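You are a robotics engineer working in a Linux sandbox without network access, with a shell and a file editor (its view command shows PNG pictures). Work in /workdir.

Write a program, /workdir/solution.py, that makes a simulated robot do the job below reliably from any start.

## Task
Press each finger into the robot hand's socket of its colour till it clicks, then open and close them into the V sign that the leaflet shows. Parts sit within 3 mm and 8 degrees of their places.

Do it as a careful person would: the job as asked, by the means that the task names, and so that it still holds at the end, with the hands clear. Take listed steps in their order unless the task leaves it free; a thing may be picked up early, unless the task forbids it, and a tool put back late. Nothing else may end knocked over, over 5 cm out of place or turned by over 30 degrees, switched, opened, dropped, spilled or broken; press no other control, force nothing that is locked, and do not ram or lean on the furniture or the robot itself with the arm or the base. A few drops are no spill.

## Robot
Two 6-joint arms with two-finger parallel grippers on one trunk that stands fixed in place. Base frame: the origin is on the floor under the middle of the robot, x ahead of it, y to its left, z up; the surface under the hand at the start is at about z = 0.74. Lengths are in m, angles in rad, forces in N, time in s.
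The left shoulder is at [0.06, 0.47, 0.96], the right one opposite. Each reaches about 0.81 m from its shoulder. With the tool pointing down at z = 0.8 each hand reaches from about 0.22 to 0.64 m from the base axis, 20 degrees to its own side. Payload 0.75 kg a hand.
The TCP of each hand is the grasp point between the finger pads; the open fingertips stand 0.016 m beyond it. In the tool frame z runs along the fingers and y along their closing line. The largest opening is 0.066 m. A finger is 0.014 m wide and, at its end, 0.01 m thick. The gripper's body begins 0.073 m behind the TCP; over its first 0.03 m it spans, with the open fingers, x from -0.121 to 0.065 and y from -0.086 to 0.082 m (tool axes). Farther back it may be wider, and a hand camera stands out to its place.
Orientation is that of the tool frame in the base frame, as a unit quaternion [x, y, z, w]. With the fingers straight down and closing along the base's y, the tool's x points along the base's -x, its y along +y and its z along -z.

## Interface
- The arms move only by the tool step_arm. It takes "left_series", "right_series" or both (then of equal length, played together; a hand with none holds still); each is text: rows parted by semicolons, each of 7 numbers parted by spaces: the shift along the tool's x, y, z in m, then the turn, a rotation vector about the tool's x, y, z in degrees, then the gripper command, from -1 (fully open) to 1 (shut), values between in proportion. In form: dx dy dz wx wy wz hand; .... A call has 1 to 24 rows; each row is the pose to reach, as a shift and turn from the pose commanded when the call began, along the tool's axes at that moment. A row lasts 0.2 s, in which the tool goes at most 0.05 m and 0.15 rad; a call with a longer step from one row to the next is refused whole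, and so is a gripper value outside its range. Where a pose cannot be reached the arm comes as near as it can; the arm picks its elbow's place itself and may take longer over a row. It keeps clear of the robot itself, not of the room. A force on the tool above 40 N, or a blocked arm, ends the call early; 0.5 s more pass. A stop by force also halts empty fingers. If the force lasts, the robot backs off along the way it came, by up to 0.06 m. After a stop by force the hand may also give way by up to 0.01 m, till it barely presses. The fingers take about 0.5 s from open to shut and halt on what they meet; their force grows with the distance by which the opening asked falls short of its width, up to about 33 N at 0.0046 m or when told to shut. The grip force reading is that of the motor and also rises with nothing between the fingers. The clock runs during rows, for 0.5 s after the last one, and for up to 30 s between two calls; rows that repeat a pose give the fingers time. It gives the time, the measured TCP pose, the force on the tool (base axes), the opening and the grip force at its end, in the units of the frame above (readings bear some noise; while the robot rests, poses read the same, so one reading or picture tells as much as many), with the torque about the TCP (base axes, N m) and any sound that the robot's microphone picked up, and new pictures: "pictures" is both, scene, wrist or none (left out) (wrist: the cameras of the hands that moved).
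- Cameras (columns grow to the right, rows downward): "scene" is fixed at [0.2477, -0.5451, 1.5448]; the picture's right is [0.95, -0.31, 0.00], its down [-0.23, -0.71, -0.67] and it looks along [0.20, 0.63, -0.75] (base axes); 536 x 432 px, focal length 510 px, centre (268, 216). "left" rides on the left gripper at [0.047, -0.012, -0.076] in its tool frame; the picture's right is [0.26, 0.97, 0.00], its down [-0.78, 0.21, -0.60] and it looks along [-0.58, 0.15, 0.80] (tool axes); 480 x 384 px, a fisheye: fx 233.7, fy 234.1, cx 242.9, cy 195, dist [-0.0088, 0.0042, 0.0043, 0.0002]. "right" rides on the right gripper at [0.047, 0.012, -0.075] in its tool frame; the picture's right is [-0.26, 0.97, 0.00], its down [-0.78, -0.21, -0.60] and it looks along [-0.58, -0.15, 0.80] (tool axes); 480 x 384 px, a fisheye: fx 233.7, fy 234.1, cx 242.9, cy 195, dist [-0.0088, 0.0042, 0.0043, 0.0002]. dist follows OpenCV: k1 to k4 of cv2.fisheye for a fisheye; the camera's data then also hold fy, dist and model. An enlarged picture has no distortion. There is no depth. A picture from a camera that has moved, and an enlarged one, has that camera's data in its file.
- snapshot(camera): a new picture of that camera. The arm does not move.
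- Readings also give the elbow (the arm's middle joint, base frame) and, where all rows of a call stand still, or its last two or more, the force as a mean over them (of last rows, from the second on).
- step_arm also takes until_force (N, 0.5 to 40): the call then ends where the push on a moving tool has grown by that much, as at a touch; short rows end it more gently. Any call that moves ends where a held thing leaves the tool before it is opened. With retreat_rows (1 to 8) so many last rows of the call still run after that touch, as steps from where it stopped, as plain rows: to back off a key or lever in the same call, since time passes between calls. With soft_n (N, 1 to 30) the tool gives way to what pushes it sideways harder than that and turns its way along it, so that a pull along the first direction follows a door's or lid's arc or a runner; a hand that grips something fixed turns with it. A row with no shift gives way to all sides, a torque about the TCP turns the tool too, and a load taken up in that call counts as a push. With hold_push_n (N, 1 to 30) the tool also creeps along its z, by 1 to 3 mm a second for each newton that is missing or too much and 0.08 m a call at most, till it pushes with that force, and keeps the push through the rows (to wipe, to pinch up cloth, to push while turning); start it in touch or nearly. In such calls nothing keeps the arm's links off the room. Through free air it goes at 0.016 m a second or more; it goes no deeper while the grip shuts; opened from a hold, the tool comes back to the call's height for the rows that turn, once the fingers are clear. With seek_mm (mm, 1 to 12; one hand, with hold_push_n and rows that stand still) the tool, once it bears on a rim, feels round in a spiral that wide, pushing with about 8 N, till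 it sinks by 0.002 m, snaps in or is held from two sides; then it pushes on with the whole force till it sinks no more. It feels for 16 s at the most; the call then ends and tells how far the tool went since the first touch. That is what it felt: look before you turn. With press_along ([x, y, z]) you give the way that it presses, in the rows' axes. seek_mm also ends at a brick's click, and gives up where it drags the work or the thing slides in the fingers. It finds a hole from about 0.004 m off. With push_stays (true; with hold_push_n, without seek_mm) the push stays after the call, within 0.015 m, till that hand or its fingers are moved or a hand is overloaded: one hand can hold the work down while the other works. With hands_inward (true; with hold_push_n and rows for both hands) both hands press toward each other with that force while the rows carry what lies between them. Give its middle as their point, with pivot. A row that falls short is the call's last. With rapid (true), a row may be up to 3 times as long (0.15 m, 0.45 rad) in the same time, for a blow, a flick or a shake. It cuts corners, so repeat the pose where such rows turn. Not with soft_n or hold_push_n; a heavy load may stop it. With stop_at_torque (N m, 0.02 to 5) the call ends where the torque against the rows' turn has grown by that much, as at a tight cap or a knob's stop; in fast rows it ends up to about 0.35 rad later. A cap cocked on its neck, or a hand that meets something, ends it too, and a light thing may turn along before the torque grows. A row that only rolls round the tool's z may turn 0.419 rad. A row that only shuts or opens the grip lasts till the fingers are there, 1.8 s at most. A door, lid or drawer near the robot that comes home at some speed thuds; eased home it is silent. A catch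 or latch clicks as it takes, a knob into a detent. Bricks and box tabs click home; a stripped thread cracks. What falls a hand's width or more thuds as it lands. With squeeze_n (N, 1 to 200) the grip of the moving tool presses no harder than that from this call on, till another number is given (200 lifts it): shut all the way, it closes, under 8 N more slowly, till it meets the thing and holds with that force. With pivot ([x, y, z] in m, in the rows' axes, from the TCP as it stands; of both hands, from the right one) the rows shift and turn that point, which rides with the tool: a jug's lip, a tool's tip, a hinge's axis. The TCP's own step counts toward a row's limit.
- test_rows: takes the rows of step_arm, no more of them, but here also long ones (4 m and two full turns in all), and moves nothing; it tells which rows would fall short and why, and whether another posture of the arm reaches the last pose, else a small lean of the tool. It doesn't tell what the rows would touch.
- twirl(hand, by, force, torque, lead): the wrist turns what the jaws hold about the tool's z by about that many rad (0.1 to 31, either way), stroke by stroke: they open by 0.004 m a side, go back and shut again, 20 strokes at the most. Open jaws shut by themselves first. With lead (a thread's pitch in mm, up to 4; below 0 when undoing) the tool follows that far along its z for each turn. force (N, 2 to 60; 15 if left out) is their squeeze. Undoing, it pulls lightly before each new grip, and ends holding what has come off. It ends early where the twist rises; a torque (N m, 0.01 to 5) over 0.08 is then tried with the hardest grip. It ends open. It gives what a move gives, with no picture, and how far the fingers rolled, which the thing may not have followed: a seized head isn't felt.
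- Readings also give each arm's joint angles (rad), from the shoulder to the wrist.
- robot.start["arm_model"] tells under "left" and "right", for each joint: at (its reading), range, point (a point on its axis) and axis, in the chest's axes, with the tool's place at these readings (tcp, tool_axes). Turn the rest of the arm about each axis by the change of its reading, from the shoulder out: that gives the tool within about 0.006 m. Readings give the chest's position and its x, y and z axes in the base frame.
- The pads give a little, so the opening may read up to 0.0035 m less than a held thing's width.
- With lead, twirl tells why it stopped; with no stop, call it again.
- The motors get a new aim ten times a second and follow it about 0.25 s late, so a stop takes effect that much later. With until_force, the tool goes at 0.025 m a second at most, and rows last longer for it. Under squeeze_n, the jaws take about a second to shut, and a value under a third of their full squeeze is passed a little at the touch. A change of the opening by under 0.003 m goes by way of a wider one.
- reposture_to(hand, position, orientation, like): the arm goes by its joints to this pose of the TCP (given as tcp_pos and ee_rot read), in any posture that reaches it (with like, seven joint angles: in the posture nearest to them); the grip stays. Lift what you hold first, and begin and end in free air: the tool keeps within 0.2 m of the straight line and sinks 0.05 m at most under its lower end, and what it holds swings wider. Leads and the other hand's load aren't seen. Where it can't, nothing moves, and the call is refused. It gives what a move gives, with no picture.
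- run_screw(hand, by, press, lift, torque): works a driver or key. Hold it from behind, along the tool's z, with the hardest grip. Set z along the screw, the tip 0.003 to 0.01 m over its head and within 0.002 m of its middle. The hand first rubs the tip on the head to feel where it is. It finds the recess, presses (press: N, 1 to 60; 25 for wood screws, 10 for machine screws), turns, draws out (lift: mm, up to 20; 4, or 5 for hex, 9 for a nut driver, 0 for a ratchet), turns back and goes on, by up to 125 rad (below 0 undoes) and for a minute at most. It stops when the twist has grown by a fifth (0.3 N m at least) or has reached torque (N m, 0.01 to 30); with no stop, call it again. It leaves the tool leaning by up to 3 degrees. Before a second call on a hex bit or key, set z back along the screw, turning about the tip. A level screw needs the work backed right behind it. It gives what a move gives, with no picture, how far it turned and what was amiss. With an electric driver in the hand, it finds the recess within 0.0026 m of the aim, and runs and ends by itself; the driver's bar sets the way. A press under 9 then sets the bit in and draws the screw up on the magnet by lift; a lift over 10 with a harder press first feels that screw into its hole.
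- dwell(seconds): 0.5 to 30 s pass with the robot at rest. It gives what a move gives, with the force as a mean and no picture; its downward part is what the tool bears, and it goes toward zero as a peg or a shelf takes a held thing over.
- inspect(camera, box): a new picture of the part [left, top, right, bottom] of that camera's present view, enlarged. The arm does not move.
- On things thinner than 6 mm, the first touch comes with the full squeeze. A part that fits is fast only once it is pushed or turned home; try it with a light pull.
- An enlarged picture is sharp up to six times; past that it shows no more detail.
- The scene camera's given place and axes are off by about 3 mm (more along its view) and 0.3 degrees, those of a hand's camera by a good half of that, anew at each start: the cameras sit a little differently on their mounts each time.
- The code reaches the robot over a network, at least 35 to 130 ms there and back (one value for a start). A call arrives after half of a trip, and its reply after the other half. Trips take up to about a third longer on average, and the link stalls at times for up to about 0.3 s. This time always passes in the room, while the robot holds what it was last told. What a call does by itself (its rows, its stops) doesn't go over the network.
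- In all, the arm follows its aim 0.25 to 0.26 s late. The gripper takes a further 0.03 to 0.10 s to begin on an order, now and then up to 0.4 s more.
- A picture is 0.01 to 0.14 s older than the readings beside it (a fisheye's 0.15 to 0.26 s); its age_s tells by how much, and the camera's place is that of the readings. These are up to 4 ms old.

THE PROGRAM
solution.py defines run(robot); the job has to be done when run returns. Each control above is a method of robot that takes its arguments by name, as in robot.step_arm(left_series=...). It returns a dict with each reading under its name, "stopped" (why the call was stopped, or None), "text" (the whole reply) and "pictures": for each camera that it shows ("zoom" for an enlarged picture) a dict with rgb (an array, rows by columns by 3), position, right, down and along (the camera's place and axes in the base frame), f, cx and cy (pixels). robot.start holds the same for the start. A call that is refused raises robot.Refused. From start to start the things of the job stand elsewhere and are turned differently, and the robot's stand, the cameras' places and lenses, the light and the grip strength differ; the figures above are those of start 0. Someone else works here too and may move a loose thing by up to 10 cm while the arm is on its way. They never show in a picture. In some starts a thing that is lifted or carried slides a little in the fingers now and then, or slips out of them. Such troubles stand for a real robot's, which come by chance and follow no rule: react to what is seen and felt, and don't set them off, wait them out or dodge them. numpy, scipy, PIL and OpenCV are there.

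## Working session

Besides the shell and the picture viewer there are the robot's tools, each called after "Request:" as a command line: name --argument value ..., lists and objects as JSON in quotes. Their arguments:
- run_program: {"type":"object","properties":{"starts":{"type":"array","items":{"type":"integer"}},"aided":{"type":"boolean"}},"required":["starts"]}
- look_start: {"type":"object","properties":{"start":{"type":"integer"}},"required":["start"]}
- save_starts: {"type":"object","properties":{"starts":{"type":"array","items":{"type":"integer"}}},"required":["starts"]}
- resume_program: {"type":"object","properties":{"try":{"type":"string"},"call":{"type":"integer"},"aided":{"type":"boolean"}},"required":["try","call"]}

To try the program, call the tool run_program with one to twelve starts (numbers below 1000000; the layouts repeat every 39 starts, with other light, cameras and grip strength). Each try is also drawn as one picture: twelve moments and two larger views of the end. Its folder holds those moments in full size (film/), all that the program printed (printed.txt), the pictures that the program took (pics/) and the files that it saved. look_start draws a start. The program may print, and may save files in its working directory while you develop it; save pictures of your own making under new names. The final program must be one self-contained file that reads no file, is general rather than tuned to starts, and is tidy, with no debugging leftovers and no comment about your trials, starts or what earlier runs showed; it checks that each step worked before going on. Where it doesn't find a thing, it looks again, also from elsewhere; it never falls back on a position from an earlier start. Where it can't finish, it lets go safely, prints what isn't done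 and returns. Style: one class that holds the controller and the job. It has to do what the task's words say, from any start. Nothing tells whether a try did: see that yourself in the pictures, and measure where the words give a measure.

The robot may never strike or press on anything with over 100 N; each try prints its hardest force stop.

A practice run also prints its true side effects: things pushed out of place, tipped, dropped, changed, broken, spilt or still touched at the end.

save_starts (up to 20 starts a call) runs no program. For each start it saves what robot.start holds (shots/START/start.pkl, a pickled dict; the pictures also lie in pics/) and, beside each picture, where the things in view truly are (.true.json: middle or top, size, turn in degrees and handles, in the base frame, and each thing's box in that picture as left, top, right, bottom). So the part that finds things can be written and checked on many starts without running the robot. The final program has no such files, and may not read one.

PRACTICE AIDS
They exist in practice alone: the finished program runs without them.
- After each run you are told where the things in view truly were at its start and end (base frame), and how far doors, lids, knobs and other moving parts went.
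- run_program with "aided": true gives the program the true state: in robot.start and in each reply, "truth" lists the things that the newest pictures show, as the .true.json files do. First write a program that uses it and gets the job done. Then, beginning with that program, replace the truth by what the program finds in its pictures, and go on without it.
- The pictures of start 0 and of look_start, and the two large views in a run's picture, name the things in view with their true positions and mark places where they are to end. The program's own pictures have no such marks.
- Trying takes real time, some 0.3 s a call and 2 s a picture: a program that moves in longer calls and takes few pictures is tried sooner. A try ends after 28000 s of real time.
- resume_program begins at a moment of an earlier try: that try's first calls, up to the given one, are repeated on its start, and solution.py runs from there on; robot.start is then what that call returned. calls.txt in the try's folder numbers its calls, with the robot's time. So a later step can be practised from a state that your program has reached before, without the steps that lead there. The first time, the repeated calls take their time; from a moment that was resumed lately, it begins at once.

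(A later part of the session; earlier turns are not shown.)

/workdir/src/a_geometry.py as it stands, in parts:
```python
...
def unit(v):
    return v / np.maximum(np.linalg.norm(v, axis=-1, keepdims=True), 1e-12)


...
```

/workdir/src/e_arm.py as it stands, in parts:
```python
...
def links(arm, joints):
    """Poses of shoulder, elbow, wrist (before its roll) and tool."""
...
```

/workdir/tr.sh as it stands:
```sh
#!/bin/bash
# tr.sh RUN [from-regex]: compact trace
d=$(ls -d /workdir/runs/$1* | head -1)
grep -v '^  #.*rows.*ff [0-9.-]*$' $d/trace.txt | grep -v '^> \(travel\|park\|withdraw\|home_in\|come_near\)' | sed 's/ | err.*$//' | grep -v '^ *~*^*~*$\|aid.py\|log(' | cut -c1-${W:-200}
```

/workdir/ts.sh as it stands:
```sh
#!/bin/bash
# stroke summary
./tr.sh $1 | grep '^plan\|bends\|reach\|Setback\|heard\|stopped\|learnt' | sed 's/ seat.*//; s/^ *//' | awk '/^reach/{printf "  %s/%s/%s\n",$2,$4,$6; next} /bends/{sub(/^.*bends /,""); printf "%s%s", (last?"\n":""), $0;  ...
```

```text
truly, at the start (base frame, m): printed robot hand middle [0.39, 0.074, 0.818], turned -147.0 degrees; printed index finger middle [0.364, -0.146, 0.78], turned -86.0 degrees; printed long finger middle [0.374, -0.284, 0.78], turned -86.0 degrees; printed ring finger middle [0.371, -0.238, 0.78], turned -86.0 degrees; printed little finger middle [0.361, -0.1, 0.78], turned -86.0 degrees; printed thumb middle [0.368, -0.192, 0.78], turned -86.0 degrees; index finger tip middle [0.365, -0.158, 0.85], turned to 0.0 degrees (shut 0.0, open 95.0); ring finger tip middle [0.37, -0.231, 0.852], turned to 0.0 degrees (shut 0.0, open 95.0); thumb tip middle [0.368, -0.192, 0.82], turned to 0.0 degrees (shut 0.0, open 95.0); index finger link middle [0.365, -0.15, 0.814], turned to 0.0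 degrees (shut 0.0, open 95.0); ring finger link middle [0.371, -0.235, 0.814], turned to 0.0 degrees (shut 0.0, open 95.0); little finger link middle [0.343, -0.101, 0.795], turned to 85.0 degrees (shut 0.0, open 95.0); little finger tip middle [0.324, -0.104, 0.782], turned to 85.0 degrees (shut 0.0, open 95.0); long finger link middle [0.351, -0.285, 0.795], turned to 85.0 degrees (shut 0.0, open 95.0); long finger tip middle [0.326, -0.289, 0.777], turned to 85.0 degrees (shut 0.0, open 95.0); finger holder middle [0.376, -0.191, 0.758], turned -86.0 degrees
truly, at the end (base frame, m): printed robot hand middle [0.39, 0.074, 0.818], turned -147.0 degrees; printed index finger middle [0.364, -0.148, 0.78], turned -86.0 degrees; printed long finger middle [0.381, 0.068, 0.9], turned -148.0 degrees; printed ring finger middle [0.404, 0.082, 0.925], turned -148.0 degrees; printed little finger middle [0.422, 0.094, 0.9], turned -148.0 degrees; printed thumb middle [0.367, -0.194, 0.78], turned -86.0 degrees; ring finger link middle [0.407, 0.084, 0.959], turned to 0.0 degrees (shut 0.0, open 95.0); ring finger tip middle [0.412, 0.087, 0.996], turned to -0.0 degrees (shut 0.0, open 95.0); little finger link middle [0.413, 0.109, 0.916], turned to 85.3 degrees (shut 0.0, open 95.0); long finger link middle [0.37, 0.088, 0.915], turned to 87.9 degrees (shut 0.0, open 95.0); little finger tip middle [0.401, 0.124, 0.904], turned to 85.0 degrees (shut 0.0, open 95.0); long finger tip middle [0.355, 0.108, 0.897], turned to 84.8 degrees (shut 0.0, open 95.0); yellow plug middle [0.331, 0.277, 0.746], turned 180.0 degrees; blue plug middle [0.376, 0.302, 0.746], turned 180.0 degrees; red plug middle [0.286, 0.312, 0.746], turned 180.0 degrees; green plug middle [0.241,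 0.285, 0.746], turned 180.0 degrees
truly, parts that move: index finger tip turns from 0 (shut) to 95 (open) degrees: 0 at the start, 0 to 0 on the way, 0 at the end; ring finger tip turns from 0 (shut) to 95 (open) degrees: 0 at the start, 0 to 0 on the way, -0 at the end; thumb tip turns from 0 (shut) to 95 (open) degrees: 0 at the start, 0 to 0 on the way, 0 at the end; index finger link turns from 0 (shut) to 95 (open) degrees: 0 at the start, 0 to 0 on the way, 0 at the end; ring finger link turns from 0 (shut) to 95 (open) degrees: 0 at the start, 0 to 0 on the way, 0 at the end; little finger link turns from 0 (shut) to 95 (open) degrees: 85 at the start, 85 to 86.7 on the way, 85.3 at the end; little finger tip turns from 0 (shut) to 95 (open) degrees: 85 at the start, 85 to 85 on the way, 85 at the end; long finger link turns from 0 (shut) to 95 (open) degrees: 85 at the start, 85 to 87.9 on the way, 87.9 at the end

start 59: the program ran to its end; ended at 1689 s after 770 calls; force stops 0; side effects: none; picture: runs/026_start59/film.png
truly, at the start (base frame, m): printed robot hand middle [0.4, 0.08, 0.818], turned -18.0 degrees; printed index finger middle [0.324, -0.136, 0.78], turned -66.0 degrees; printed long finger middle [0.379, -0.263, 0.78], turned -66.0 degrees; printed ring finger middle [0.361, -0.221, 0.78], turned -66.0 degrees; printed little finger middle [0.305, -0.095, 0.78], turned -66.0 degrees; printed thumb middle [0.343, -0.179, 0.78], turned -66.0 degrees; index finger tip middle [0.329, -0.147, 0.85], turned to 0.0 degrees (shut 0.0, open 95.0); ring finger tip middle [0.358, -0.214, 0.852], turned to 0.0 degrees (shut 0.0, open 95.0); thumb tip middle [0.343, -0.179, 0.82], turned to 0.0 degrees (shut 0.0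, open 95.0); index finger link middle [0.326, -0.14, 0.814], turned to 0.0 degrees (shut 0.0, open 95.0); ring finger link middle [0.36, -0.218, 0.814], turned to 0.0 degrees (shut 0.0, open 95.0); little finger link middle [0.289, -0.101, 0.795], turned to 85.0 degrees (shut 0.0, open 95.0); yellow plug middle [0.381, 0.228, 0.746], turned -180.0 degrees; green plug middle [0.291, 0.236, 0.746], turned -180.0 degrees; long finger link middle [0.358, -0.272, 0.795], turned to 85.0 degrees (shut 0.0, open 95.0); red plug middle [0.336, 0.263, 0.746], turned -180.0 degrees
truly, at the end (base frame, m): printed robot hand middle [0.4, 0.079, 0.818], turned -18.0 degrees; printed index finger middle [0.434, 0.069, 0.9], turned -18.0 degrees; printed long finger middle [0.411, 0.076, 0.9], turned -18.0 degrees; printed ring finger middle [0.388, 0.083, 0.9], turned -18.0 degrees; printed little finger middle [0.365, 0.091, 0.9], turned -19.0 degrees; printed thumb middle [0.453, 0.037, 0.838], turned -17.0 degrees; new nozzle middle [0.366, -0.505, 0.766], turned 90.0 degrees; heater cover middle [0.406, -0.63, 0.818], turned -90.0 degrees; nozzle block middle [0.366, -0.505, 0.753], turned -90.0 degrees; red plug middle [0.336, 0.263, 0.746], turned -180.0 degrees; long finger tip middle [0.403, 0.077, 0.978], turned to 4.9 degrees (shut 0.0, open 95.0); scrap tray middle [0.506, -0.505, 0.751], turned -90.0 degrees; green plug middle [0.291, 0.236, 0.746], turned -180.0 degrees; blue plug middle [0.426, 0.253, 0.746], turned -180.0 degrees; long finger link middle [0.408, 0.077, 0.937], turned to 0.0 degrees (shut 0.0, open 95.0); little finger link middle [0.36, 0.075, 0.914], turned to 89.7 degrees (shut 0.0, open 95.0)
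truly, parts that move: index finger tip turns from 0 (shut) to 95 (open) degrees: 0 at the start, 0 to 0.8 on the way, 0.8 at the end; ring finger tip turns from 0 (shut) to 95 (open) degrees: 0 at the start, 0 to 82 on the way, 82 at the end; thumb tip turns from 0 (shut) to 95 (open) degrees: 0 at the start, 0 to 0.1 on the way, 0 at the end; index finger link turns from 0 (shut) to 95 (open) degrees: 0 at the start, 0 to 1.9 on the way, 1.4 at the end; ring finger link turns from 0 (shut) to 95 (open) degrees: 0 at the start, 0 to 89.4 on the way, 89.4 at the end; little finger link turns from 0 (shut) to 95 (open) degrees: 85 at the start, 85 to 89.7 on the way, 89.7 at the end; long finger link turns from 0 (shut) to 95 (open) degrees: 85 at the start, -0 to 86.9 on the way, 0 at the end; little finger tip turns from 0 (shut) to 95 (open) degrees: 85 at the start, 85 to 85 on the way, 85 at the end
Setback: no way to reach the green finger
Setback: no way to reach the green finger
Setback: no way to reach the green finger
Setback: no way to reach the green finger
Setback: no way to reach the green finger

start 64: the program ran to its end; ended at 1553 s after 606 calls; force stops 0; side effects: wh thumb is still touched; wh thumb link1 is still touched; picture: runs/026_start64/film.png
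truly, at the start (base frame, m): printed robot hand middle [0.347, 0.12, 0.818], turned 169.0 degrees; printed index finger middle [0.429, -0.108, 0.78], turned -98.0 degrees; printed long finger middle [0.41, -0.245, 0.78], turned -98.0 degrees; printed ring finger middle [0.416, -0.199, 0.78], turned -98.0 degrees; printed little finger middle [0.434, -0.063, 0.78], turned -98.0 degrees; printed thumb middle [0.423, -0.154, 0.78], turned -98.0 degrees; ring finger tip middle [0.417, -0.192, 0.852], turned to 0.0 degrees (shut 0.0, open 95.0); index finger tip middle [0.427, -0.12, 0.85], turned to 0.0 degrees (shut 0.0, open 95.0); thumb tip middle [0.423, -0.154, 0.82], turned to 0.0 degrees (shut 0.0, open 95.0); ring finger link middle [0.417, -0.197, 0.814], turned to 0.0 degrees (shut 0.0, open 95.0); index finger link middle [0.428, -0.112, 0.814], turned to 0.0 degrees (shut 0.0, open 95.0); little finger link middle [0.417, -0.06, 0.795], turned to 85.0 degrees (shut 0.0, open 95.0); long finger link middle [0.387, -0.242, 0.795], turned to 85.0 degrees (shut 0.0, open 95.0); little finger tip middle [0.398, -0.059, 0.782], turned to 85.0 degrees (shut 0.0, open 95.0); long finger tip middle [0.362, -0.24, 0.777], turned to 85.0 degrees (shut 0.0, open 95.0); yellow plug middle [0.331, 0.277, 0.746], turned 180.0 degrees
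truly, at the end (base frame, m): printed robot hand middle [0.389, 0.057, 0.818], turned 167.0 degrees; printed index finger middle [0.355, 0.065, 0.9], turned 168.0 degrees; printed long finger middle [0.378, 0.059, 0.9], turned 167.0 degrees; printed ring finger middle [0.402, 0.054, 0.9], turned 167.0 degrees; printed little finger middle [0.425, 0.049, 0.9], turned 166.0 degrees; printed thumb middle [0.288, 0.446, 1.095], turned -179.0 degrees; thumb tip middle [0.327, 0.446, 1.1], turned to 2.2 degrees (shut 0.0, open 95.0); heater cover middle [0.356, -0.58, 0.818], turned -90.0 degrees; new nozzle middle [0.316, -0.455, 0.766], turned 90.0 degrees; nozzle block middle [0.316, -0.455, 0.753], turned -90.0 degrees; red plug middle [0.286, 0.312, 0.746], turned 180.0 degrees; scrap tray middle [0.456, -0.455, 0.751], turned -90.0 degrees; blue plug middle [0.376, 0.302, 0.746], turned 180.0 degrees; yellow plug middle [0.331, 0.277, 0.746], turned 180.0 degrees; green plug middle [0.241, 0.285, 0.746], turned 180.0 degrees; index finger tip middle [0.343, 0.067, 0.97], turned to 0.0 degrees (shut 0.0, open 95.0)
truly, parts that move: ring finger tip turns from 0 (shut) to 95 (open) degrees: 0 at the start, 0 to 0.6 on the way, 0.6 at the end; index finger tip turns from 0 (shut) to 95 (open) degrees: 0 at the start, 0 to 0 on the way, 0 at the end; thumb tip turns from 0 (shut) to 95 (open) degrees: 0 at the start, 0 to 2.2 on the way, 2.2 at the end; ring finger link turns from 0 (shut) to 95 (open) degrees: 0 at the start, 0 to 0 on the way, 0 at the end; index finger link turns from 0 (shut) to 95 (open) degrees: 0 at the start, 0 to 0 on the way, 0 at the end; little finger link turns from 0 (shut) to 95 (open) degrees: 85 at the start, 85 to 87.4 on the way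, 87.4 at the end; long finger link turns from 0 (shut) to 95 (open) degrees: 85 at the start, 85 to 95 on the way, 95 at the end; little finger tip turns from 0 (shut) to 95 (open) degrees: 85 at the start, 85 to 85 on the way, 85 at the end
Setback: the left camera doesn't find the hand
Setback: the left arm fell short
Setback: the left arm fell short
Setback: the left arm fell short
Setback: the left arm fell short

start 65: the program ran to its end; ended at 1293 s after 627 calls; force stops 0; side effects: none; picture: runs/026_start65/film.png
truly, at the start (base frame, m): printed robot hand middle [0.363, 0.129, 0.818], turned 10.0 degrees; printed index finger middle [0.446, -0.121, 0.78], turned -97.0 degrees; printed long finger middle [0.429, -0.258, 0.78], turned -97.0 degrees; printed ring finger middle [0.435, -0.212, 0.78], turned -97.0 degrees; printed little finger middle [0.451, -0.075, 0.78], turned -97.0 degrees; printed thumb middle [0.441, -0.166, 0.78], turned -97.0 degrees; ring finger tip middle [0.436, -0.205, 0.852], turned to 0.0 degrees (shut 0.0, open 95.0); index finger tip middle [0.445, -0.133, 0.85], turned to 0.0 degrees (shut 0.0, open 95.0); thumb tip middle [0.441, -0.166, 0.82], turned to 0.0 degrees (shut 0.0, open 95.0); ring finger link middle [0.435, -0.21, 0.814], turned to 0.0 degrees (shut 0.0, open 95.0); yellow plug middle [0.331, 0.328, 0.746], turned -180.0 degrees; index finger link middle [0.446, -0.125, 0.814], turned to 0.0 degrees (shut 0.0, open 95.0); little finger link middle [0.434, -0.073, 0.795], turned to 85.0 degrees (shut 0.0, open 95.0); little finger tip middle [0.415, -0.072, 0.782], turned to 85.0 degrees (shut 0.0, open 95.0); long finger link middle [0.406, -0.255, 0.795], turned to 85.0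 degrees (shut 0.0, open 95.0); green plug middle [0.241, 0.336, 0.746], turned -180.0 degrees
truly, at the end (base frame, m): printed robot hand middle [0.365, 0.128, 0.818], turned 10.0 degrees; printed index finger middle [0.399, 0.135, 0.9], turned 11.0 degrees; printed long finger middle [0.376, 0.13, 0.9], turned 10.0 degrees; printed ring finger middle [0.352, 0.126, 0.9], turned 10.0 degrees; printed little finger middle [0.329, 0.122, 0.9], turned 11.0 degrees; printed thumb middle [0.431, 0.116, 0.838], turned 10.0 degrees; heater cover middle [0.356, -0.53, 0.818], turned -90.0 degrees; new nozzle middle [0.316, -0.405, 0.766], turned 90.0 degrees; nozzle block middle [0.316, -0.405, 0.753], turned -90.0 degrees; long finger tip middle [0.368, 0.128, 0.978], turned to 2.1 degrees (shut 0.0, open 95.0); index finger tip middle [0.411, 0.136, 0.97], turned to 0.2 degrees (shut 0.0, open 95.0); red plug middle [0.286, 0.363, 0.746], turned -180.0 degrees; long finger link middle [0.373, 0.13, 0.937], turned to 0.0 degrees (shut 0.0, open 95.0); index finger link middle [0.404, 0.135, 0.934], turned to 1.0 degrees (shut 0.0, open 95.0); green plug middle [0.241, 0.336, 0.746], turned -180.0 degrees; blue plug middle [0.376, 0.353, 0.746], turned -180.0 degrees
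truly, parts that move: ring finger tip turns from 0 (shut) to 95 (open) degrees: 0 at the start, 0 to 88.5 on the way, 88.5 at the end; index finger tip turns from 0 (shut) to 95 (open) degrees: 0 at the start, 0 to 0.4 on the way, 0.2 at the end; thumb tip turns from 0 (shut) to 95 (open) degrees: 0 at the start, 0 to 87.8 on the way, 87.8 at the end; ring finger link turns from 0 (shut) to 95 (open) degrees: 0 at the start, 0 to 83.9 on the way, 83.9 at the end; index finger link turns from 0 (shut) to 95 (open) degrees: 0 at the start, 0 to 2.1 on the way, 1 at the end; little finger link turns from 0 (shut) to 95 (open) degrees: 85 at the start, 85 to 90.2 on the way, 89.5 at the end; little finger tip turns from 0 (shut) to 95 (open) degrees: 85 at the start, 84.8 to 85 on the way, 84.9 at the end; long finger link turns from 0 (shut) to 95 (open) degrees: 85 at the start, -0 to 85.7 on the way, 0 at the end

start 61: the program ran to its end; ended at 1194 s after 659 calls; force stops 0; side effects: none; picture: runs/026_start61/film.png
truly, at the start (base frame, m): printed robot hand middle [0.338, 0.065, 0.818], turned -27.0 degrees; printed index finger middle [0.417, -0.149, 0.78], turned -119.0 degrees; printed long finger middle [0.349, -0.269, 0.78], turned -119.0 degrees; printed ring finger middle [0.372, -0.229, 0.78], turned -119.0 degrees; printed little finger middle [0.439, -0.108, 0.78], turned -119.0 degrees; printed thumb middle [0.394, -0.189, 0.78], turned -119.0 degrees; ring finger tip middle [0.376, -0.223, 0.852], turned to 0.0 degrees (shut 0.0, open 95.0); index finger tip middle [0.411, -0.159, 0.85], turned to 0.0 degrees (shut 0.0, open 95.0); yellow plug middle [0.331, 0.227, 0.746], turned 180.0 degrees; blue plug middle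 [0.376, 0.252, 0.746], turned 180.0 degrees; thumb tip middle [0.394, -0.189, 0.82], turned to 0.0 degrees (shut 0.0, open 95.0); green plug middle [0.241, 0.235, 0.746], turned 180.0 degrees; red plug middle [0.286, 0.262, 0.746], turned 180.0 degrees; little finger tip middle [0.406, -0.092, 0.782], turned to 85.0 degrees (shut 0.0, open 95.0); little finger link middle [0.424, -0.099, 0.795], turned to 85.0 degrees (shut 0.0, open 95.0); ring finger link middle [0.373, -0.227, 0.814], turned to 0.0 degrees (shut 0.0, open 95.0)
truly, at the end (base frame, m): printed robot hand middle [0.338, 0.064, 0.818], turned -27.0 degrees; printed index finger middle [0.369, 0.048, 0.9], turned -28.0 degrees; printed long finger middle [0.348, 0.059, 0.9], turned -28.0 degrees; printed ring finger middle [0.327, 0.07, 0.9], turned -28.0 degrees; printed little finger middle [0.305, 0.081, 0.9], turned -28.0 degrees; printed thumb middle [0.383, 0.014, 0.838], turned -28.0 degrees; new nozzle middle [0.316, -0.505, 0.766], turned 90.0 degrees; heater cover middle [0.356, -0.63, 0.818], turned -90.0 degrees; nozzle block middle [0.316, -0.505, 0.753], turned -90.0 degrees; scrap tray middle [0.456, -0.505, 0.751], turned -90.0 degrees; red plug middle [0.286, 0.262, 0.746], turned 180.0 degrees; long finger tip middle [0.341, 0.062, 0.978], turned to 1.9 degrees (shut 0.0, open 95.0); blue plug middle [0.376, 0.252, 0.746], turned 180.0 degrees; green plug middle [0.241, 0.235, 0.746], turned 180.0 degrees; yellow plug middle [0.331, 0.227, 0.746], turned 180.0 degrees; little finger link middle [0.297, 0.066, 0.915], turned to 87.4 degrees (shut 0.0, open 95.0)
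truly, parts that move: ring finger tip turns from 0 (shut) to 95 (open) degrees: 0 at the start, 0 to 87.6 on the way, 87.6 at the end; index finger tip turns from 0 (shut) to 95 (open) degrees: 0 at the start, 0 to 1.1 on the way, 1.1 at the end; thumb tip turns from 0 (shut) to 95 (open) degrees: 0 at the start, 0 to 90.5 on the way, 90.5 at the end; little finger tip turns from 0 (shut) to 95 (open) degrees: 85 at the start, 85 to 85.1 on the way, 85.1 at the end; little finger link turns from 0 (shut) to 95 (open) degrees: 85 at the start, 85 to 87.4 on the way, 87.4 at the end; ring finger link turns from 0 (shut) to 95 (open) degrees: 0 at the start, 0 to 88.2 on the way, 88.2 at the end; index finger link turns from 0 (shut) to 95 (open) degrees: 0 at the start, 0 to 1.4 on the way, 1.4 at the end; long finger link turns from 0 (shut) to 95 (open) degrees: 85 at the start, -0 to 86.4 on the way, 0 at the end

start 53: the program ran to its end; ended at 1742 s after 875 calls; force stops 0; side effects: none; picture: runs/026_start53/film.png
truly, at the start (base frame, m): printed robot hand middle [0.456, 0.012, 0.818], turned -35.0 degrees; printed index finger middle [0.425, -0.216, 0.78], turned -119.0 degrees; printed long finger middle [0.358, -0.336, 0.78], turned -119.0 degrees; printed ring finger middle [0.381, -0.297, 0.78], turned -119.0 degrees; printed little finger middle [0.447, -0.176, 0.78], turned -119.0 degrees; printed thumb middle [0.403, -0.256, 0.78], turned -119.0 degrees; ring finger tip middle [0.384, -0.29, 0.852], turned to 0.0 degrees (shut 0.0, open 95.0); index finger tip middle [0.419, -0.227, 0.85], turned to 0.0 degrees (shut 0.0, open 95.0); ring finger link middle [0.382, -0.294, 0.814], turned to 0.0 degrees (shut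 0.0, open 95.0); thumb tip middle [0.403, -0.256, 0.82], turned to 0.0 degrees (shut 0.0, open 95.0); long finger link middle [0.337, -0.325, 0.795], turned to 85.0 degrees (shut 0.0, open 95.0); index finger link middle [0.423, -0.22, 0.814], turned to 0.0 degrees (shut 0.0, open 95.0); long finger tip middle [0.315, -0.315, 0.777], turned to 85.0 degrees (shut 0.0, open 95.0); little finger tip middle [0.415, -0.159, 0.782], turned to 85.0 degrees (shut 0.0, open 95.0); little finger link middle [0.432, -0.167, 0.795], turned to 85.0 degrees (shut 0.0, open 95.0); finger holder middle [0.41, -0.26, 0.758], turned -119.0 degrees
truly, at the end (base frame, m): printed robot hand middle [0.457, 0.011, 0.818], turned -35.0 degrees; printed index finger middle [0.485, -0.009, 0.9], turned -35.0 degrees; printed long finger middle [0.466, 0.005, 0.9], turned -35.0 degrees; printed ring finger middle [0.446, 0.019, 0.9], turned -35.0 degrees; printed little finger middle [0.426, 0.033, 0.9], turned -35.0 degrees; printed thumb middle [0.494, -0.044, 0.838], turned -36.0 degrees; new nozzle middle [0.416, -0.505, 0.766], turned 90.0 degrees; heater cover middle [0.456, -0.63, 0.818], turned -90.0 degrees; nozzle block middle [0.416, -0.505, 0.753], turned -90.0 degrees; finger holder middle [0.409, -0.262, 0.758], turned -119.0 degrees; red plug middle [0.386, 0.262, 0.746], turned 180.0 degrees; green plug middle [0.341, 0.235, 0.746], turned 180.0 degrees; scrap tray middle [0.556, -0.505, 0.751], turned -90.0 degrees; yellow plug middle [0.431, 0.227, 0.746], turned 180.0 degrees
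truly, parts that move: ring finger tip turns from 0 (shut) to 95 (open) degrees: 0 at the start, 0 to 85.2 on the way, 85.2 at the end; index finger tip turns from 0 (shut) to 95 (open) degrees: 0 at the start, 0 to 0.3 on the way, 0 at the end; ring finger link turns from 0 (shut) to 95 (open) degrees: 0 at the start, 0 to 86.8 on the way, 86.8 at the end; thumb tip turns from 0 (shut) to 95 (open) degrees: 0 at the start, 0 to 87.2 on the way, 87.2 at the end; long finger link turns from 0 (shut) to 95 (open) degrees: 85 at the start, -0 to 87.7 on the way, 0 at the end; index finger link turns from 0 (shut) to 95 (open) degrees: 0 at the start, 0 to 0.1 on the way, 0 at the end; long finger tip turns from 0 (shut) to 95 (open) degrees: 85 at the start, 5.1 to 85 on the way, 5.1 at the end; little finger tip turns from 0 (shut) to 95 (open) degrees: 85 at the start, 85 to 85 on the way, 85 at the end
Setback: the orange finger doesn't go into its socket

start 72: the program ran to its end; ended at 1503 s after 723 calls; force stops 0; side effects: none; picture: runs/026_start72/film.png
truly, at the start (base frame, m): printed robot hand middle [0.439, 0.223, 0.818], turned 151.0 degrees; printed index finger middle [0.468, -0.051, 0.78], turned -112.0 degrees; printed long finger middle [0.416, -0.179, 0.78], turned -112.0 degrees; printed ring finger middle [0.434, -0.137, 0.78], turned -112.0 degrees; printed little finger middle [0.484, -0.008, 0.78], turned -112.0 degrees; printed thumb middle [0.451, -0.094, 0.78], turned -112.0 degrees; index finger tip middle [0.463, -0.062, 0.85], turned to 0.0 degrees (shut 0.0, open 95.0); ring finger tip middle [0.436, -0.13, 0.852], turned to 0.0 degrees (shut 0.0, open 95.0); thumb tip middle [0.451, -0.094, 0.82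], turned to 0.0 degrees (shut 0.0, open 95.0); index finger link middle [0.466, -0.055, 0.814], turned to 0.0 degrees (shut 0.0, open 95.0); ring finger link middle [0.435, -0.134, 0.814], turned to 0.0 degrees (shut 0.0, open 95.0); long finger link middle [0.395, -0.171, 0.795], turned to 85.0 degrees (shut 0.0, open 95.0); little finger link middle [0.468, -0.002, 0.795], turned to 85.0 degrees (shut 0.0, open 95.0); little finger tip middle [0.45, 0.004, 0.782], turned to 85.0 degrees (shut 0.0, open 95.0); long finger tip middle [0.371, -0.163, 0.777], turned to 85.0 degrees (shut 0.0, open 95.0); finger holder middle [0.458, -0.097, 0.758], turned -112.0 degrees
truly, at the end (base frame, m): printed robot hand middle [0.439, 0.223, 0.818], turned 151.0 degrees; printed index finger middle [0.408, 0.24, 0.9], turned 151.0 degrees; printed long finger middle [0.429, 0.228, 0.9], turned 152.0 degrees; printed ring finger middle [0.45, 0.217, 0.9], turned 152.0 degrees; printed little finger middle [0.471, 0.205, 0.9], turned 151.0 degrees; printed thumb middle [0.395, 0.274, 0.838], turned 150.0 degrees; index finger tip middle [0.399, 0.248, 0.97], turned to 0.4 degrees (shut 0.0, open 95.0); index finger link middle [0.405, 0.243, 0.934], turned to 2.8 degrees (shut 0.0, open 95.0); heater cover middle [0.356, -0.48, 0.818], turned -90.0 degrees; long finger tip middle [0.437, 0.225, 0.978], turned to 2.1 degrees (shut 0.0, open 95.0); thumb tip middle [0.396, 0.274, 0.878], turned to 1.4 degrees (shut 0.0, open 95.0); long finger link middle [0.432, 0.227, 0.937], turned to 0.0 degrees (shut 0.0, open 95.0); ring finger link middle [0.46, 0.235, 0.914], turned to 89.8 degrees (shut 0.0, open 95.0); ring finger tip middle [0.469, 0.256, 0.898], turned to 83.6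 degrees (shut 0.0, open 95.0); new nozzle middle [0.316, -0.355, 0.766], turned 90.0 degrees; little finger tip middle [0.487, 0.238, 0.903], turned to 85.2 degrees (shut 0.0, open 95.0)
truly, parts that move: index finger tip turns from 0 (shut) to 95 (open) degrees: 0 at the start, 0 to 0.4 on the way, 0.4 at the end; ring finger tip turns from 0 (shut) to 95 (open) degrees: 0 at the start, 0 to 83.6 on the way, 83.6 at the end; thumb tip turns from 0 (shut) to 95 (open) degrees: 0 at the start, 0 to 2.3 on the way, 1.4 at the end; index finger link turns from 0 (shut) to 95 (open) degrees: 0 at the start, 0 to 2.8 on the way, 2.8 at the end; ring finger link turns from 0 (shut) to 95 (open) degrees: 0 at the start, 0 to 89.8 on the way, 89.8 at the end; long finger link turns from 0 (shut) to 95 (open) degrees: 85 at the start, -0 to 86.2 on the way, 0 at the end; little finger link turns from 0 (shut) to 95 (open) degrees: 85 at the start, 85 to 86.3 on the way, 86.3 at the end; little finger tip turns from 0 (shut) to 95 (open) degrees: 85 at the start, 85 to 85.2 on the way, 85.2 at the end
Setback: no way to reach the green finger
Setback: no way to reach the green finger
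Setback: no way to reach the green finger
Setback: no way to reach the green finger
Setback: no way to reach the green finger

start 74: the program did not end by itself; ended at 755 s after 335 calls; force stops 0; side effects: wh thumb link1 is still touched; picture: runs/026_start74/film.png
truly, at the start (base frame, m): printed robot hand middle [0.399, 0.103, 0.818], turned -115.0 degrees; printed index finger middle [0.437, -0.104, 0.78], turned -78.0 degrees; printed long finger middle [0.465, -0.239, 0.78], turned -78.0 degrees; printed ring finger middle [0.456, -0.194, 0.78], turned -78.0 degrees; printed little finger middle [0.427, -0.059, 0.78], turned -78.0 degrees; printed thumb middle [0.446, -0.149, 0.78], turned -78.0 degrees; little finger link middle [0.409, -0.063, 0.795], turned to 85.0 degrees (shut 0.0, open 95.0); index finger tip middle [0.439, -0.116, 0.85], turned to 0.0 degrees (shut 0.0, open 95.0); little finger tip middle [0.391, -0.068, 0.782], turned to 85.0 degrees (shut 0.0, open 95.0); ring finger tip middle [0.455, -0.187, 0.852], turned to 0.0 degrees (shut 0.0, open 95.0); index finger link middle [0.438, -0.108, 0.814], turned to 0.0 degrees (shut 0.0, open 95.0); yellow plug middle [0.331, 0.277, 0.746], turned 180.0 degrees; thumb tip middle [0.446, -0.149, 0.82], turned to 0.0 degrees (shut 0.0, open 95.0); ring finger link middle [0.455, -0.192, 0.814], turned to 0.0 degrees (shut 0.0, open 95.0); blue plug middle [0.376, 0.302, 0.746], turned 180.0 degrees; long finger link middle [0.442, -0.244, 0.795], turned to 85.0 degrees (shut 0.0, open 95.0)
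truly, at the end (base frame, m): printed robot hand middle [0.399, 0.103, 0.818], turned -115.0 degrees; printed index finger middle [0.436, -0.101, 0.78], turned -78.0 degrees; printed long finger middle [0.394, 0.093, 0.9], turned -116.0 degrees; printed ring finger middle [0.405, 0.115, 0.9], turned -115.0 degrees; printed little finger middle [0.415, 0.136, 0.9], turned -116.0 degrees; printed thumb middle [0.35, 0.057, 0.856], turned -116.0 degrees; thumb tip middle [0.35, 0.057, 0.896], turned to 0.0 degrees (shut 0.0, open 95.0); long finger link middle [0.374, 0.103, 0.915], turned to 87.5 degrees (shut 0.0, open 95.0); long finger tip middle [0.351, 0.112, 0.897], turned to 85.0 degrees (shut 0.0, open 95.0); ring finger link middle [0.405, 0.117, 0.935], turned to 1.5 degrees (shut 0.0, open 95.0); ring finger tip middle [0.406, 0.122, 0.972], turned to 0.1 degrees (shut 0.0, open 95.0); little finger link middle [0.4, 0.144, 0.915], turned to 87.7 degrees (shut 0.0, open 95.0); little finger tip middle [0.382, 0.15, 0.902], turned to 84.9 degrees (shut 0.0, open 95.0); blue plug middle [0.376, 0.302, 0.746], turned 180.0 degrees; yellow plug middle [0.331, 0.277, 0.746], turned 180.0 degrees; red plug middle [0.286, 0.312, 0.746], turned 180.0 degrees
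truly, parts that move: little finger link turns from 0 (shut) to 95 (open) degrees: 85 at the start, 85 to 87.7 on the way, 87.7 at the end; index finger tip turns from 0 (shut) to 95 (open) degrees: 0 at the start, 0 to 0 on the way, 0 at the end; little finger tip turns from 0 (shut) to 95 (open) degrees: 85 at the start, 84.9 to 85 on the way, 84.9 at the end; ring finger tip turns from 0 (shut) to 95 (open) degrees: 0 at the start, 0 to 0.6 on the way, 0.1 at the end; index finger link turns from 0 (shut) to 95 (open) degrees: 0 at the start, 0 to 0 on the way, 0 at the end; thumb tip turns from 0 (shut) to 95 (open) degrees: 0 at the start, 0 to 0 on the way, 0 at the end; ring finger link turns from 0 (shut) to 95 (open) degrees: 0 at the start, 0 to 2.3 on the way, 1.5 at the end; long finger link turns from 0 (shut) to 95 (open) degrees: 85 at the start, 85 to 87.7 on the way, 87.5 at the end
Setback: no free way for the left arm

start 48: the program ran to its end; ended at 1464 s after 685 calls; force stops 0; side effects: none; picture: runs/026_start48/film.png
truly, at the start (base frame, m): printed robot hand middle [0.469, 0.207, 0.818], turned -54.0 degrees; printed index finger middle [0.418, -0.053, 0.78], turned -57.0 degrees; printed long finger middle [0.491, -0.169, 0.78], turned -57.0 degrees; printed ring finger middle [0.467, -0.13, 0.78], turned -57.0 degrees; printed little finger middle [0.392, -0.014, 0.78], turned -57.0 degrees; printed thumb middle [0.442, -0.091, 0.78], turned -57.0 degrees; index finger tip middle [0.424, -0.063, 0.85], turned to 0.0 degrees (shut 0.0, open 95.0); ring finger tip middle [0.463, -0.124, 0.852], turned to 0.0 degrees (shut 0.0, open 95.0); index finger link middle [0.42, -0.056, 0.814], turned to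 0.0 degrees (shut 0.0, open 95.0); thumb tip middle [0.442, -0.091, 0.82], turned to 0.0 degrees (shut 0.0, open 95.0); little finger link middle [0.377, -0.023, 0.795], turned to 85.0 degrees (shut 0.0, open 95.0); little finger tip middle [0.363, -0.035, 0.782], turned to 85.0 degrees (shut 0.0, open 95.0); ring finger link middle [0.466, -0.128, 0.814], turned to 0.0 degrees (shut 0.0, open 95.0); finger holder middle [0.449, -0.087, 0.758], turned -57.0 degrees; long finger link middle [0.472, -0.181, 0.795], turned to 85.0 degrees (shut 0.0, open 95.0); long finger tip middle [0.452, -0.197, 0.777], turned to 85.0 degrees (shut 0.0, open 95.0)
truly, at the end (base frame, m): printed robot hand middle [0.469, 0.206, 0.818], turned -53.0 degrees; printed index finger middle [0.49, 0.178, 0.9], turned -52.0 degrees; printed long finger middle [0.476, 0.197, 0.9], turned -54.0 degrees; printed ring finger middle [0.461, 0.216, 0.9], turned -53.0 degrees; printed little finger middle [0.447, 0.236, 0.9], turned -54.0 degrees; printed thumb middle [0.488, 0.141, 0.838], turned -53.0 degrees; heater cover middle [0.456, -0.48, 0.818], turned -90.0 degrees; little finger link middle [0.433, 0.226, 0.915], turned to 86.6 degrees (shut 0.0, open 95.0); long finger tip middle [0.47, 0.203, 0.978], turned to 3.3 degrees (shut 0.0, open 95.0); little finger tip middle [0.419, 0.213, 0.903], turned to 85.1 degrees (shut 0.0, open 95.0); ring finger link middle [0.445, 0.204, 0.916], turned to 86.3 degrees (shut 0.0, open 95.0); long finger link middle [0.474, 0.199, 0.937], turned to 0.0 degrees (shut 0.0, open 95.0); ring finger tip middle [0.427, 0.188, 0.9], turned to 81.5 degrees (shut 0.0, open 95.0); new nozzle middle [0.416, -0.355, 0.766], turned 90.0 degrees; green plug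 middle [0.341, 0.385, 0.746], turned 180.0 degrees; red plug middle [0.386, 0.412, 0.746], turned 180.0 degrees
truly, parts that move: index finger tip turns from 0 (shut) to 95 (open) degrees: 0 at the start, 0 to 0.5 on the way, 0.4 at the end; ring finger tip turns from 0 (shut) to 95 (open) degrees: 0 at the start, 0 to 81.5 on the way, 81.5 at the end; index finger link turns from 0 (shut) to 95 (open) degrees: 0 at the start, 0 to 0.2 on the way, 0 at the end; thumb tip turns from 0 (shut) to 95 (open) degrees: 0 at the start, 0 to 0.7 on the way, 0.7 at the end; little finger link turns from 0 (shut) to 95 (open) degrees: 85 at the start, 85 to 86.6 on the way, 86.6 at the end; little finger tip turns from 0 (shut) to 95 (open) degrees: 85 at the start, 85 to 85.1 on the way, 85.1 at the end; ring finger link turns from 0 (shut) to 95 (open) degrees: 0 at the start, 0 to 86.3 on the way, 86.3 at the end; long finger link turns from 0 (shut) to 95 (open) degrees: 85 at the start, -0 to 95 on the way, 0 at the end
Setback: no way to reach the green finger
Setback: no way to reach the green finger
Setback: no way to reach the green finger
Setback: no way to reach the green finger
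Setback: no way to reach the green finger
```

```bash
cd /workdir; for s in 46 74; do tail -n 3 runs/026_start$s/trace.txt | cut -c1-150; cat runs/026_start$s/printed.txt | tail -3; stat -c %y runs/026_start$s/trace.txt; done; dmesg 2>/dev/null | tail -3; echo; for s in 40 41; do grep -v '^  #' runs/026_start$s/trace.txt | grep -v '^ *File\|^    \|~' | sed 's/ | err.*$//' | cut -c1-100 | awk '/^  ov/{printf "%s/%s ",$6,$8; next}{print}'; done; ./tr.sh 026_start64 | grep -B14 -A22 SETBACK | head -64 | cut -c1-170
```

```text
  ov088 L left+hand S share 0.69 n 1879 x 0.1 -0.0 0.4 0.9 2.1 1.3 | err 0.1 0.1 0.1 0.1 0.3 0.2 9.5s
  ov089 L left+hand S share 0.69 n 1881 x 0.1 -0.0 0.4 0.9 2.1 1.3 | err 0.1 0.1 0.1 0.1 0.3 0.2 8.7s
  ov090 RL hand+green+left  share 0.63 n 4376 gre 0.58 x 0.6 -1.1 0.3 0.6 0.7 -0.6 0.2 0.3 0.1 0.1 -0.1 -0.2 -0.1 -0.1 0.7 -0.8 0.2 -0.1 0.1 -2.9 | er
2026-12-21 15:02:39.593944651 +0000
  #332 t=753 R rows 3 p [0.3406 0.0641 0.9389] F [-0.6, -1.1, -4.9] w 16.1 ff 33.3
  #333 t=754 R rows 3 p [0.3404 0.0651 0.9335] F [0.1, 2.1, 3.0] w 16.1 ff 32.7
  ov132 RL hand+orange+left  share 0.69 n 4090 ora 0.80 x -0.1 0.1 0.1 0.1 0.0 -0.8 0.0 -0.0 -0.2 0.0 -0.1 0.0 -0.1 -0.0 0.2 0.1 -0.7 1.0 -0.8 | err 0
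Setback: no free way for the left arm
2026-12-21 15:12:19.509964637 +0000

> locate hand [call 2]
> search left hand [call 2]
0.00/0 0.39/19 0.00/0 0.31/172 0.00/0 0.00/0 0.40/171 0.25/57 0.14/6 0.15/94 0.23/99 0.26/173 0.39/175 0.13/86 0.06/50 0.00/0 0.00/0 0.00/0 0.00/0 0.20/10 0.00/0 0.00/0 0.00/0 0.00/0 0.00/0 > park right [call 3]
> travel right [call 3]
Traceback (most recent call last):
aid.Setback: no free way for the right arm

> locate hand [call 2]
> search left hand [call 2]
0.16/48 0.00/0 0.00/0 0.00/0 0.17/65 0.00/0 0.00/0 0.00/0 0.12/30 0.10/1 0.12/12 0.00/0 0.57/16 0.18/6 0.00/0 0.13/55 0.18/4 0.00/0 0.00/0 0.15/116 0.18/121 0.00/0 0.15/65 0.21/13 0.00/0 > park right [call 3]
> travel right [call 3]
Traceback (most recent call last):
aid.Setback: no free way for the right arm

       blue holder bends [85.5 84.4] true [85.0, 85.0]
  ov015 L holder+blue  share 0.91 n 1480 blu 0.83 x 0.0 -0.0 -0.0 0.1 -0.2 0.1 0.2 0.1 0.1 0.2 -0.0 0.1 -0.0 -0.3
       blue holder bends [85.5 84.1] true [85.0, 85.0]
  ov016 L holder+blue  share 0.87 n 1252 blu 0.78 x -0.1 0.3 0.1 0.2 -0.0 0.5 0.0 0.0 0.0 0.1 -0.0 -0.0 0.4 -0.5
       blue holder bends [85.9 83.6] true [85.0, 85.0]
  ov017 L holder+blue  share 0.86 n 1221 blu 0.78 x -0.0 0.2 -0.1 0.6 0.2 -0.1 0.1 -0.1 -0.0 -0.0 -0.1 0.0 0.4 -0.4
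       blue holder bends [86.3 83.2] true [85.0, 85.0]
> check_hold blue [call 46]
  ov018 L blue S share 0.75 n 527 blu 0.76 x -0.3 0.1 -0.3 -0.3 0.2 -0.5 -0.3 0.0
       blue left bends [85.9 83.2] true [85.9, 85.0]
plan blue 0.2 Lheld 1s
> set_in blue [call 47]
  ov019 L hand S share 0.11 n 202 x 5.5 -2.8 -1.0 11.1 -2.7 -21.7
  ov020 L hand S share 0.11 n 187 x -16.7 -3.9 2.4 19.4 -15.2 10.1
SETBACK the left camera doesn't find the hand
> regroup [call 51]
> revisit left hand [call 51]
> recognise left hand [call 52]
  ov021 L hand S share 0.12 n 73 x -10.3 -1.5 -1.1 5.0 -42.4 1.5
  ov022 L hand S share 0.22 n 92 x -1.3 -3.5 -0.6 3.5 -50.3 1.4
> locate hand [call 53]
> search left hand [call 53]
  #54 snapshot taken
  ov023 L hand S share 0.00 n 0 x 0.0 0.0 0.0 0.0 0.0 0.0
  ov024 L hand S share 0.33 n 29 x -1.2 1.7 -1.3 18.4 1.1 -30.5
  ov025 L hand S share 0.11 n 25 x -0.9 -0.5 0.1 -4.0 -0.9 0.4
  ov026 L hand S share 0.00 n 0 x 0.0 0.0 0.0 0.0 0.0 0.0
  ov027 L hand S share 0.23 n 87 x -0.2 0.9 -4.5 4.7 -2.2 3.7
  ov028 L hand S share 0.20 n 79 x 0.5 -5.0 0.2 -0.6 -2.9 1.4
  ov029 L hand S share 0.23 n 111 x -1.5 1.2 -0.0 -1.1 -4.3 0.3
  ov030 L hand S share 0.06 n 8 x -0.2 0.7 0.2 -16.6 -3.5 4.3
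  ov031 L hand S share 0.00 n 0 x 0.0 0.0 0.0 0.0 0.0 0.0
  ov032 L hand S share 0.02 n 3 x 0.1 -0.0 0.4 -0.7 1.4 -0.3
  ov033 L hand S share 0.14 n 42 x 1.0 -0.5 -0.2 18.2 -10.6 20.9
  ov034 L hand S share 0.32 n 137 x -3.6 -2.6 4.4 16.4 -33.1 2.1
  ov035 L hand S share 0.00 n 0 x 0.0 0.0 0.0 0.0 0.0 0.0
  ov036 L hand S share 0.10 n 33 x -0.5 -2.0 1.0 3.9 -2.2 6.3
--
  ov199 LR hand+orange+right  share 0.67 n 3193 ora 0.84 x -0.2 -0.1 0.0 -0.5 0.1 -0.2 -0.1 0.3 0.1 -0.2 0.2 0.7 -1.6 -0.3 0.0 0.1 -1.3 -0.8 -0.6
  ov200 LR hand+orange+right S share 0.67 n 3251 ora 0.83 x -0.3 -0.0 0.1 -0.5 0.1 -0.2 -0.5 0.3 0.1 -0.2 0.2 0.6 -1.7 -0.3 0.1 0.2 -1.4 -0.9 -0.6
       orange left bends [0.2] true [None, 0.7] seat ([-1.2 -0.2 21. ] mm, [-0.7 -0.3 -0.2] deg) peg [-1.1 -0.4  7. ] T [-2.  0. 21.]
  ov201 LR hand+orange+right  share 0.68 n 3296 ora 0.79 x 0.0 -0.0 -0.1 0.5 -0.5 0.0 -0.1 0.2 0.1 -0.1 0.1 0.1 -0.4 -0.1 -0.0 -0.1 0.5 -0.3 -0.1
  ov202 LR hand+orange+right S share 0.68 n 3318 ora 0.79 x 0.0 -0.1 -0.1 0.5 -0.5 0.0 -0.2 0.1 0.1 -0.2 0.1 0.2 -0.3 -0.1 -0.1 -0.3 0.6 -0.3 -0.0
       orange left bends [0.] true [None, 0.7] seat ([ 0.3 -0.3 17.5] mm, [ 0.1 -0.2  0.1] deg) peg [ 0.3 -0.3  3.5] T [-0.  1. 17.]
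  ov203 LR hand+orange+right  share 0.66 n 3069 ora 0.76 x 0.1 -0.0 -0.1 -0.0 0.5 -0.1 0.0 -0.0 -0.0 0.0 -0.0 0.1 0.0 0.1 0.0 0.1 -0.2 0.1 0.0
  ov204 LR hand+orange+right S share 0.68 n 3129 ora 0.78 x 0.1 0.1 -0.0 0.1 0.5 -0.1 0.4 -1.2 0.1 -0.2 -0.0 0.2 1.8 0.3 0.1 -0.1 0.1 0.1 0.2
       orange left bends [0.] true [None, 0.7] seat ([ 0.1  0.1 11.3] mm, [-0.2  0.2  0.2] deg) peg [ 0.1  0.1 -2.7] T [-0.  1. 11.]
  ov205 LR hand+orange+right  share 0.66 n 2978 ora 0.77 x 0.0 -0.0 0.1 0.3 0.1 0.4 0.2 -0.2 0.1 0.0 -0.1 -0.2 0.5 -0.1 0.0 0.1 0.2 0.1 0.2
  ov206 LR hand+orange+right S share 0.67 n 3033 ora 0.79 x 0.0 0.1 0.2 0.3 0.1 0.4 0.8 -1.3 0.2 -0.1 -0.1 -0.1 2.0 0.0 0.1 0.1 0.3 0.1 0.4
       orange left bends [0.5] true [None, 0.7] seat ([-0.1  0.3  5.6] mm, [-0.1  0.2 -0. ] deg) peg [-0.1  0.3 -8.4] T [-1.  1.  5.]
> press orange [call 449]
  #452 t=1048 L rows 3 p [0.3286 0.1096 0.852 ] F [-1.2, 4.2, 3.5] w 17.5 ff 33.0 left hand out of reach, approached as far as the arm can: row 3 (row 3: the arm would me
SETBACK the left arm fell short
> regroup [call 452]
> revisit left hand [call 454]
> recognise left hand [call 459]
  ov207 L hand S share 0.77 n 773 x 0.2 -0.2 -0.3 0.7 -0.7 1.7
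  ov208 L hand S share 0.23 n 253 x -5.5 -5.1 5.4 -14.6 -9.4 -10.0
       learnt left [ 0.7 -0.2  0.2 -2.8  1.  -4. ] hand [386.9  59.8 167.1] true [([0.389, 0.057], 167.0)]
> revisit right holder [call 460]
> recognise right holder [call 464]
  ov209 R holder S share 0.99 n 786 x 0.6 0.5 0.4 -0.9 -1.7 -1.7
  ov210 R holder S share 0.99 n 786 x 0.6 0.5 0.4 15.0 -3.8 -1.8
       learnt right [ 0.3  0.  -0.2 -0.6  1.   2.5] holder [ 419.2 -153.2  -97.7] true [([0.429, -0.157], -98.0)]
```

```bash
cd /workdir; grep -h 'out of reach' runs/026*/trace.txt | cut -c1-330 | sed 's/.*ff [0-9.]* //' | sort | uniq -c; grep -h 'stopped\|heard' runs/026*/trace.txt | sed 's/.*ff [0-9.]* //; s/^ *#[0-9]*//' | sort | uniq -c; cat > tmp/fs.py <<'E'
import sys; sys.path.insert(0,'/workdir/dev')
from aid import *
import glob
def load(f):
    out=[]
    with open(f,'rb') as h:
        while True:
            try: out.append(pickle.load(h))
            except EOFError: return out
R=[]
for d in sorted(glob.glob('/workdir/runs/%s*'%sys.argv[1])):
    if not os.path.exists(d+'/follows.pkl'): continue
    arms=pickle.load(open(sorted(glob.glob(d+'/st*.pkl'))[0],'rb'))[0]['arms']; last={}
    for side,q0,path,q1,n in load(d+'/follows.pkl'):
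        a=arms[side]; p0,pt,p1=[links(a,q)[-1][:3,3]*1000 for q in(q0,path[-1],q1)]
        dq=path[-1]-(path[-2] if len(path)>1 else q0); s=np.sign(dq); rev=s!=last.get(side,s); last[side]=s
        R.append((np.linalg.norm(pt-p0),np.linalg.norm(p1-pt),(p1-pt)@unit(pt-p0),*((q1-path[-1])*s*1000),*rev,*np.abs(path[-1]-q0)*1000))
R=np.array(R)
for a,b in((0,2),(2,4),(4,7),(7,12),(12,30),(30,100),(100,999)):
    r=R[(R[:,0]>=a)&(R[:,0]<b)]; print('%3d-%3d n %4d err'%(a,b,len(r)),np.percentile(r[:,1],[50,90,99]).round(1),'along',np.percentile(r[:,2],[2,10,50,90,98]).round(1))
r=R[(R[:,0]<12)]
for j in range(6):
    print('q%d'%(j+1),*['%s %s'%(nm,np.percentile(r[(r[:,9+j]==v)&(r[:,15+j]>3),3+j],[5,25,50,75,95]).round(1)) for nm,v in(('same',0),('rev',1))])
E
python3 tmp/fs.py 026; ./ts.sh 026_start42 | tail -n 22 | head -14 | cut -c1-200
```

```text
      1 left hand out of reach, approached as far as the arm can: row 1 (row 1: the arm would meet the robot's body; short by 0.004 m and 0.0 rad)
      1 left hand out of reach, approached as far as the arm can: row 2 (row 2: the arm would meet the robot's body; short by 0.003 m and 0.0 rad)
      1 left hand out of reach, approached as far as the arm can: row 3 (row 3: the arm would meet the robot's body; short by 0.003 m and 0.0 rad)
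      1 left hand out of reach, approached as far as the arm can: row 3 (row 3: the arm would meet the robot's body; short by 0.005 m and 0.0 rad)
     44 heard: snap
  0-  2 n  389 err [1.3 2.8 4.4] along [-2.3 -1.1  0.2  1.9  3.3]
  2-  4 n  301 err [1.5 3.2 6.6] along [-3.  -1.5  0.1  2.4  4.8]
  4-  7 n  246 err [1.3 3.8 7.6] along [-5.4 -2.8 -0.1  1.8  3.5]
  7- 12 n  623 err [1.2 2.4 4.6] along [-3.2 -1.3  0.   1.2  2.2]
 12- 30 n  555 err [1.5 3.4 6.9] along [-3.2 -1.5  0.   1.6  3.5]
 30-100 n   65 err [1.4 2.7 4.6] along [-1.9 -1.5 -0.   1.1  2.3]
100-999 n  470 err [1.6 2.8 5.6] along [-2.1 -1.3  0.1  1.3  2.2]
q1 same [-2.9 -1.2 -0.1  1.2  3. ] rev [-3.8 -2.  -0.8  0.4  2.2]
q2 same [-4.1 -1.5  0.5  2.6  6.3] rev [-6.7 -3.9 -1.7  2.2  5.8]
q3 same [-7.3 -2.6  0.1  3.2  8.4] rev [-9.5 -3.8 -0.9  2.6  7.8]
q4 same [-6.9 -2.8 -0.1  2.8  8.5] rev [-10.5  -4.5  -1.8   1.7   7.3]
q5 same [-7.1 -3.   0.1  3.5  8. ] rev [-8.4 -3.1 -0.5  3.4  7.6]
q6 same [-6.7 -2.5  0.3  3.8 10. ] rev [-9.9 -4.3 -0.5  3.1  8.6]
[91.8] [None, 91.1] ; 8.9/-3.7/-4.4
[94.] [None, 94.6] ; 
plan orange [94.] NONE 0s
SETBACK no way to reach the orange finger
learnt left [ 0.9 0.1 -0.5 -3.1 1.3 1.6] hand [352.1 138.9 -17.3] [([0.354, 0.136], -17.0)]
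learnt right [ 0.6 0.2 -0.3 -0.5 -0.3 2.3] holder [ 455.8 -164.9 -125.1] [([0.462, -0.171], -125.0)]
plan orange [94.] NONE 1s
SETBACK no way to reach the orange finger
learnt left [ 0.9 0.1 -0.5 -3.1 1.3 1.6] hand [352. 138.6 -17.3] [([0.354, 0.136], -17.0)]
learnt right [ 0.6 0.2 -0.3 -0.5 -0.3 2.3] holder [ 456.1 -164.8 -125. ] [([0.462, -0.171], -125.0)]
plan orange [94.] NONE 1s
SETBACK no way to reach the orange finger
learnt left [ 0.9 0.2 -0.5 -3.2 1.3 1.7] hand [352. 138.2 -17.3] [([0.354, 0.136], -17.0)]
learnt right [ 0.6 0.2 -0.3 -0.5 -0.3 2.3] holder [ 456.2 -164.8 -125. ] [([0.462, -0.171], -125.0)]
```

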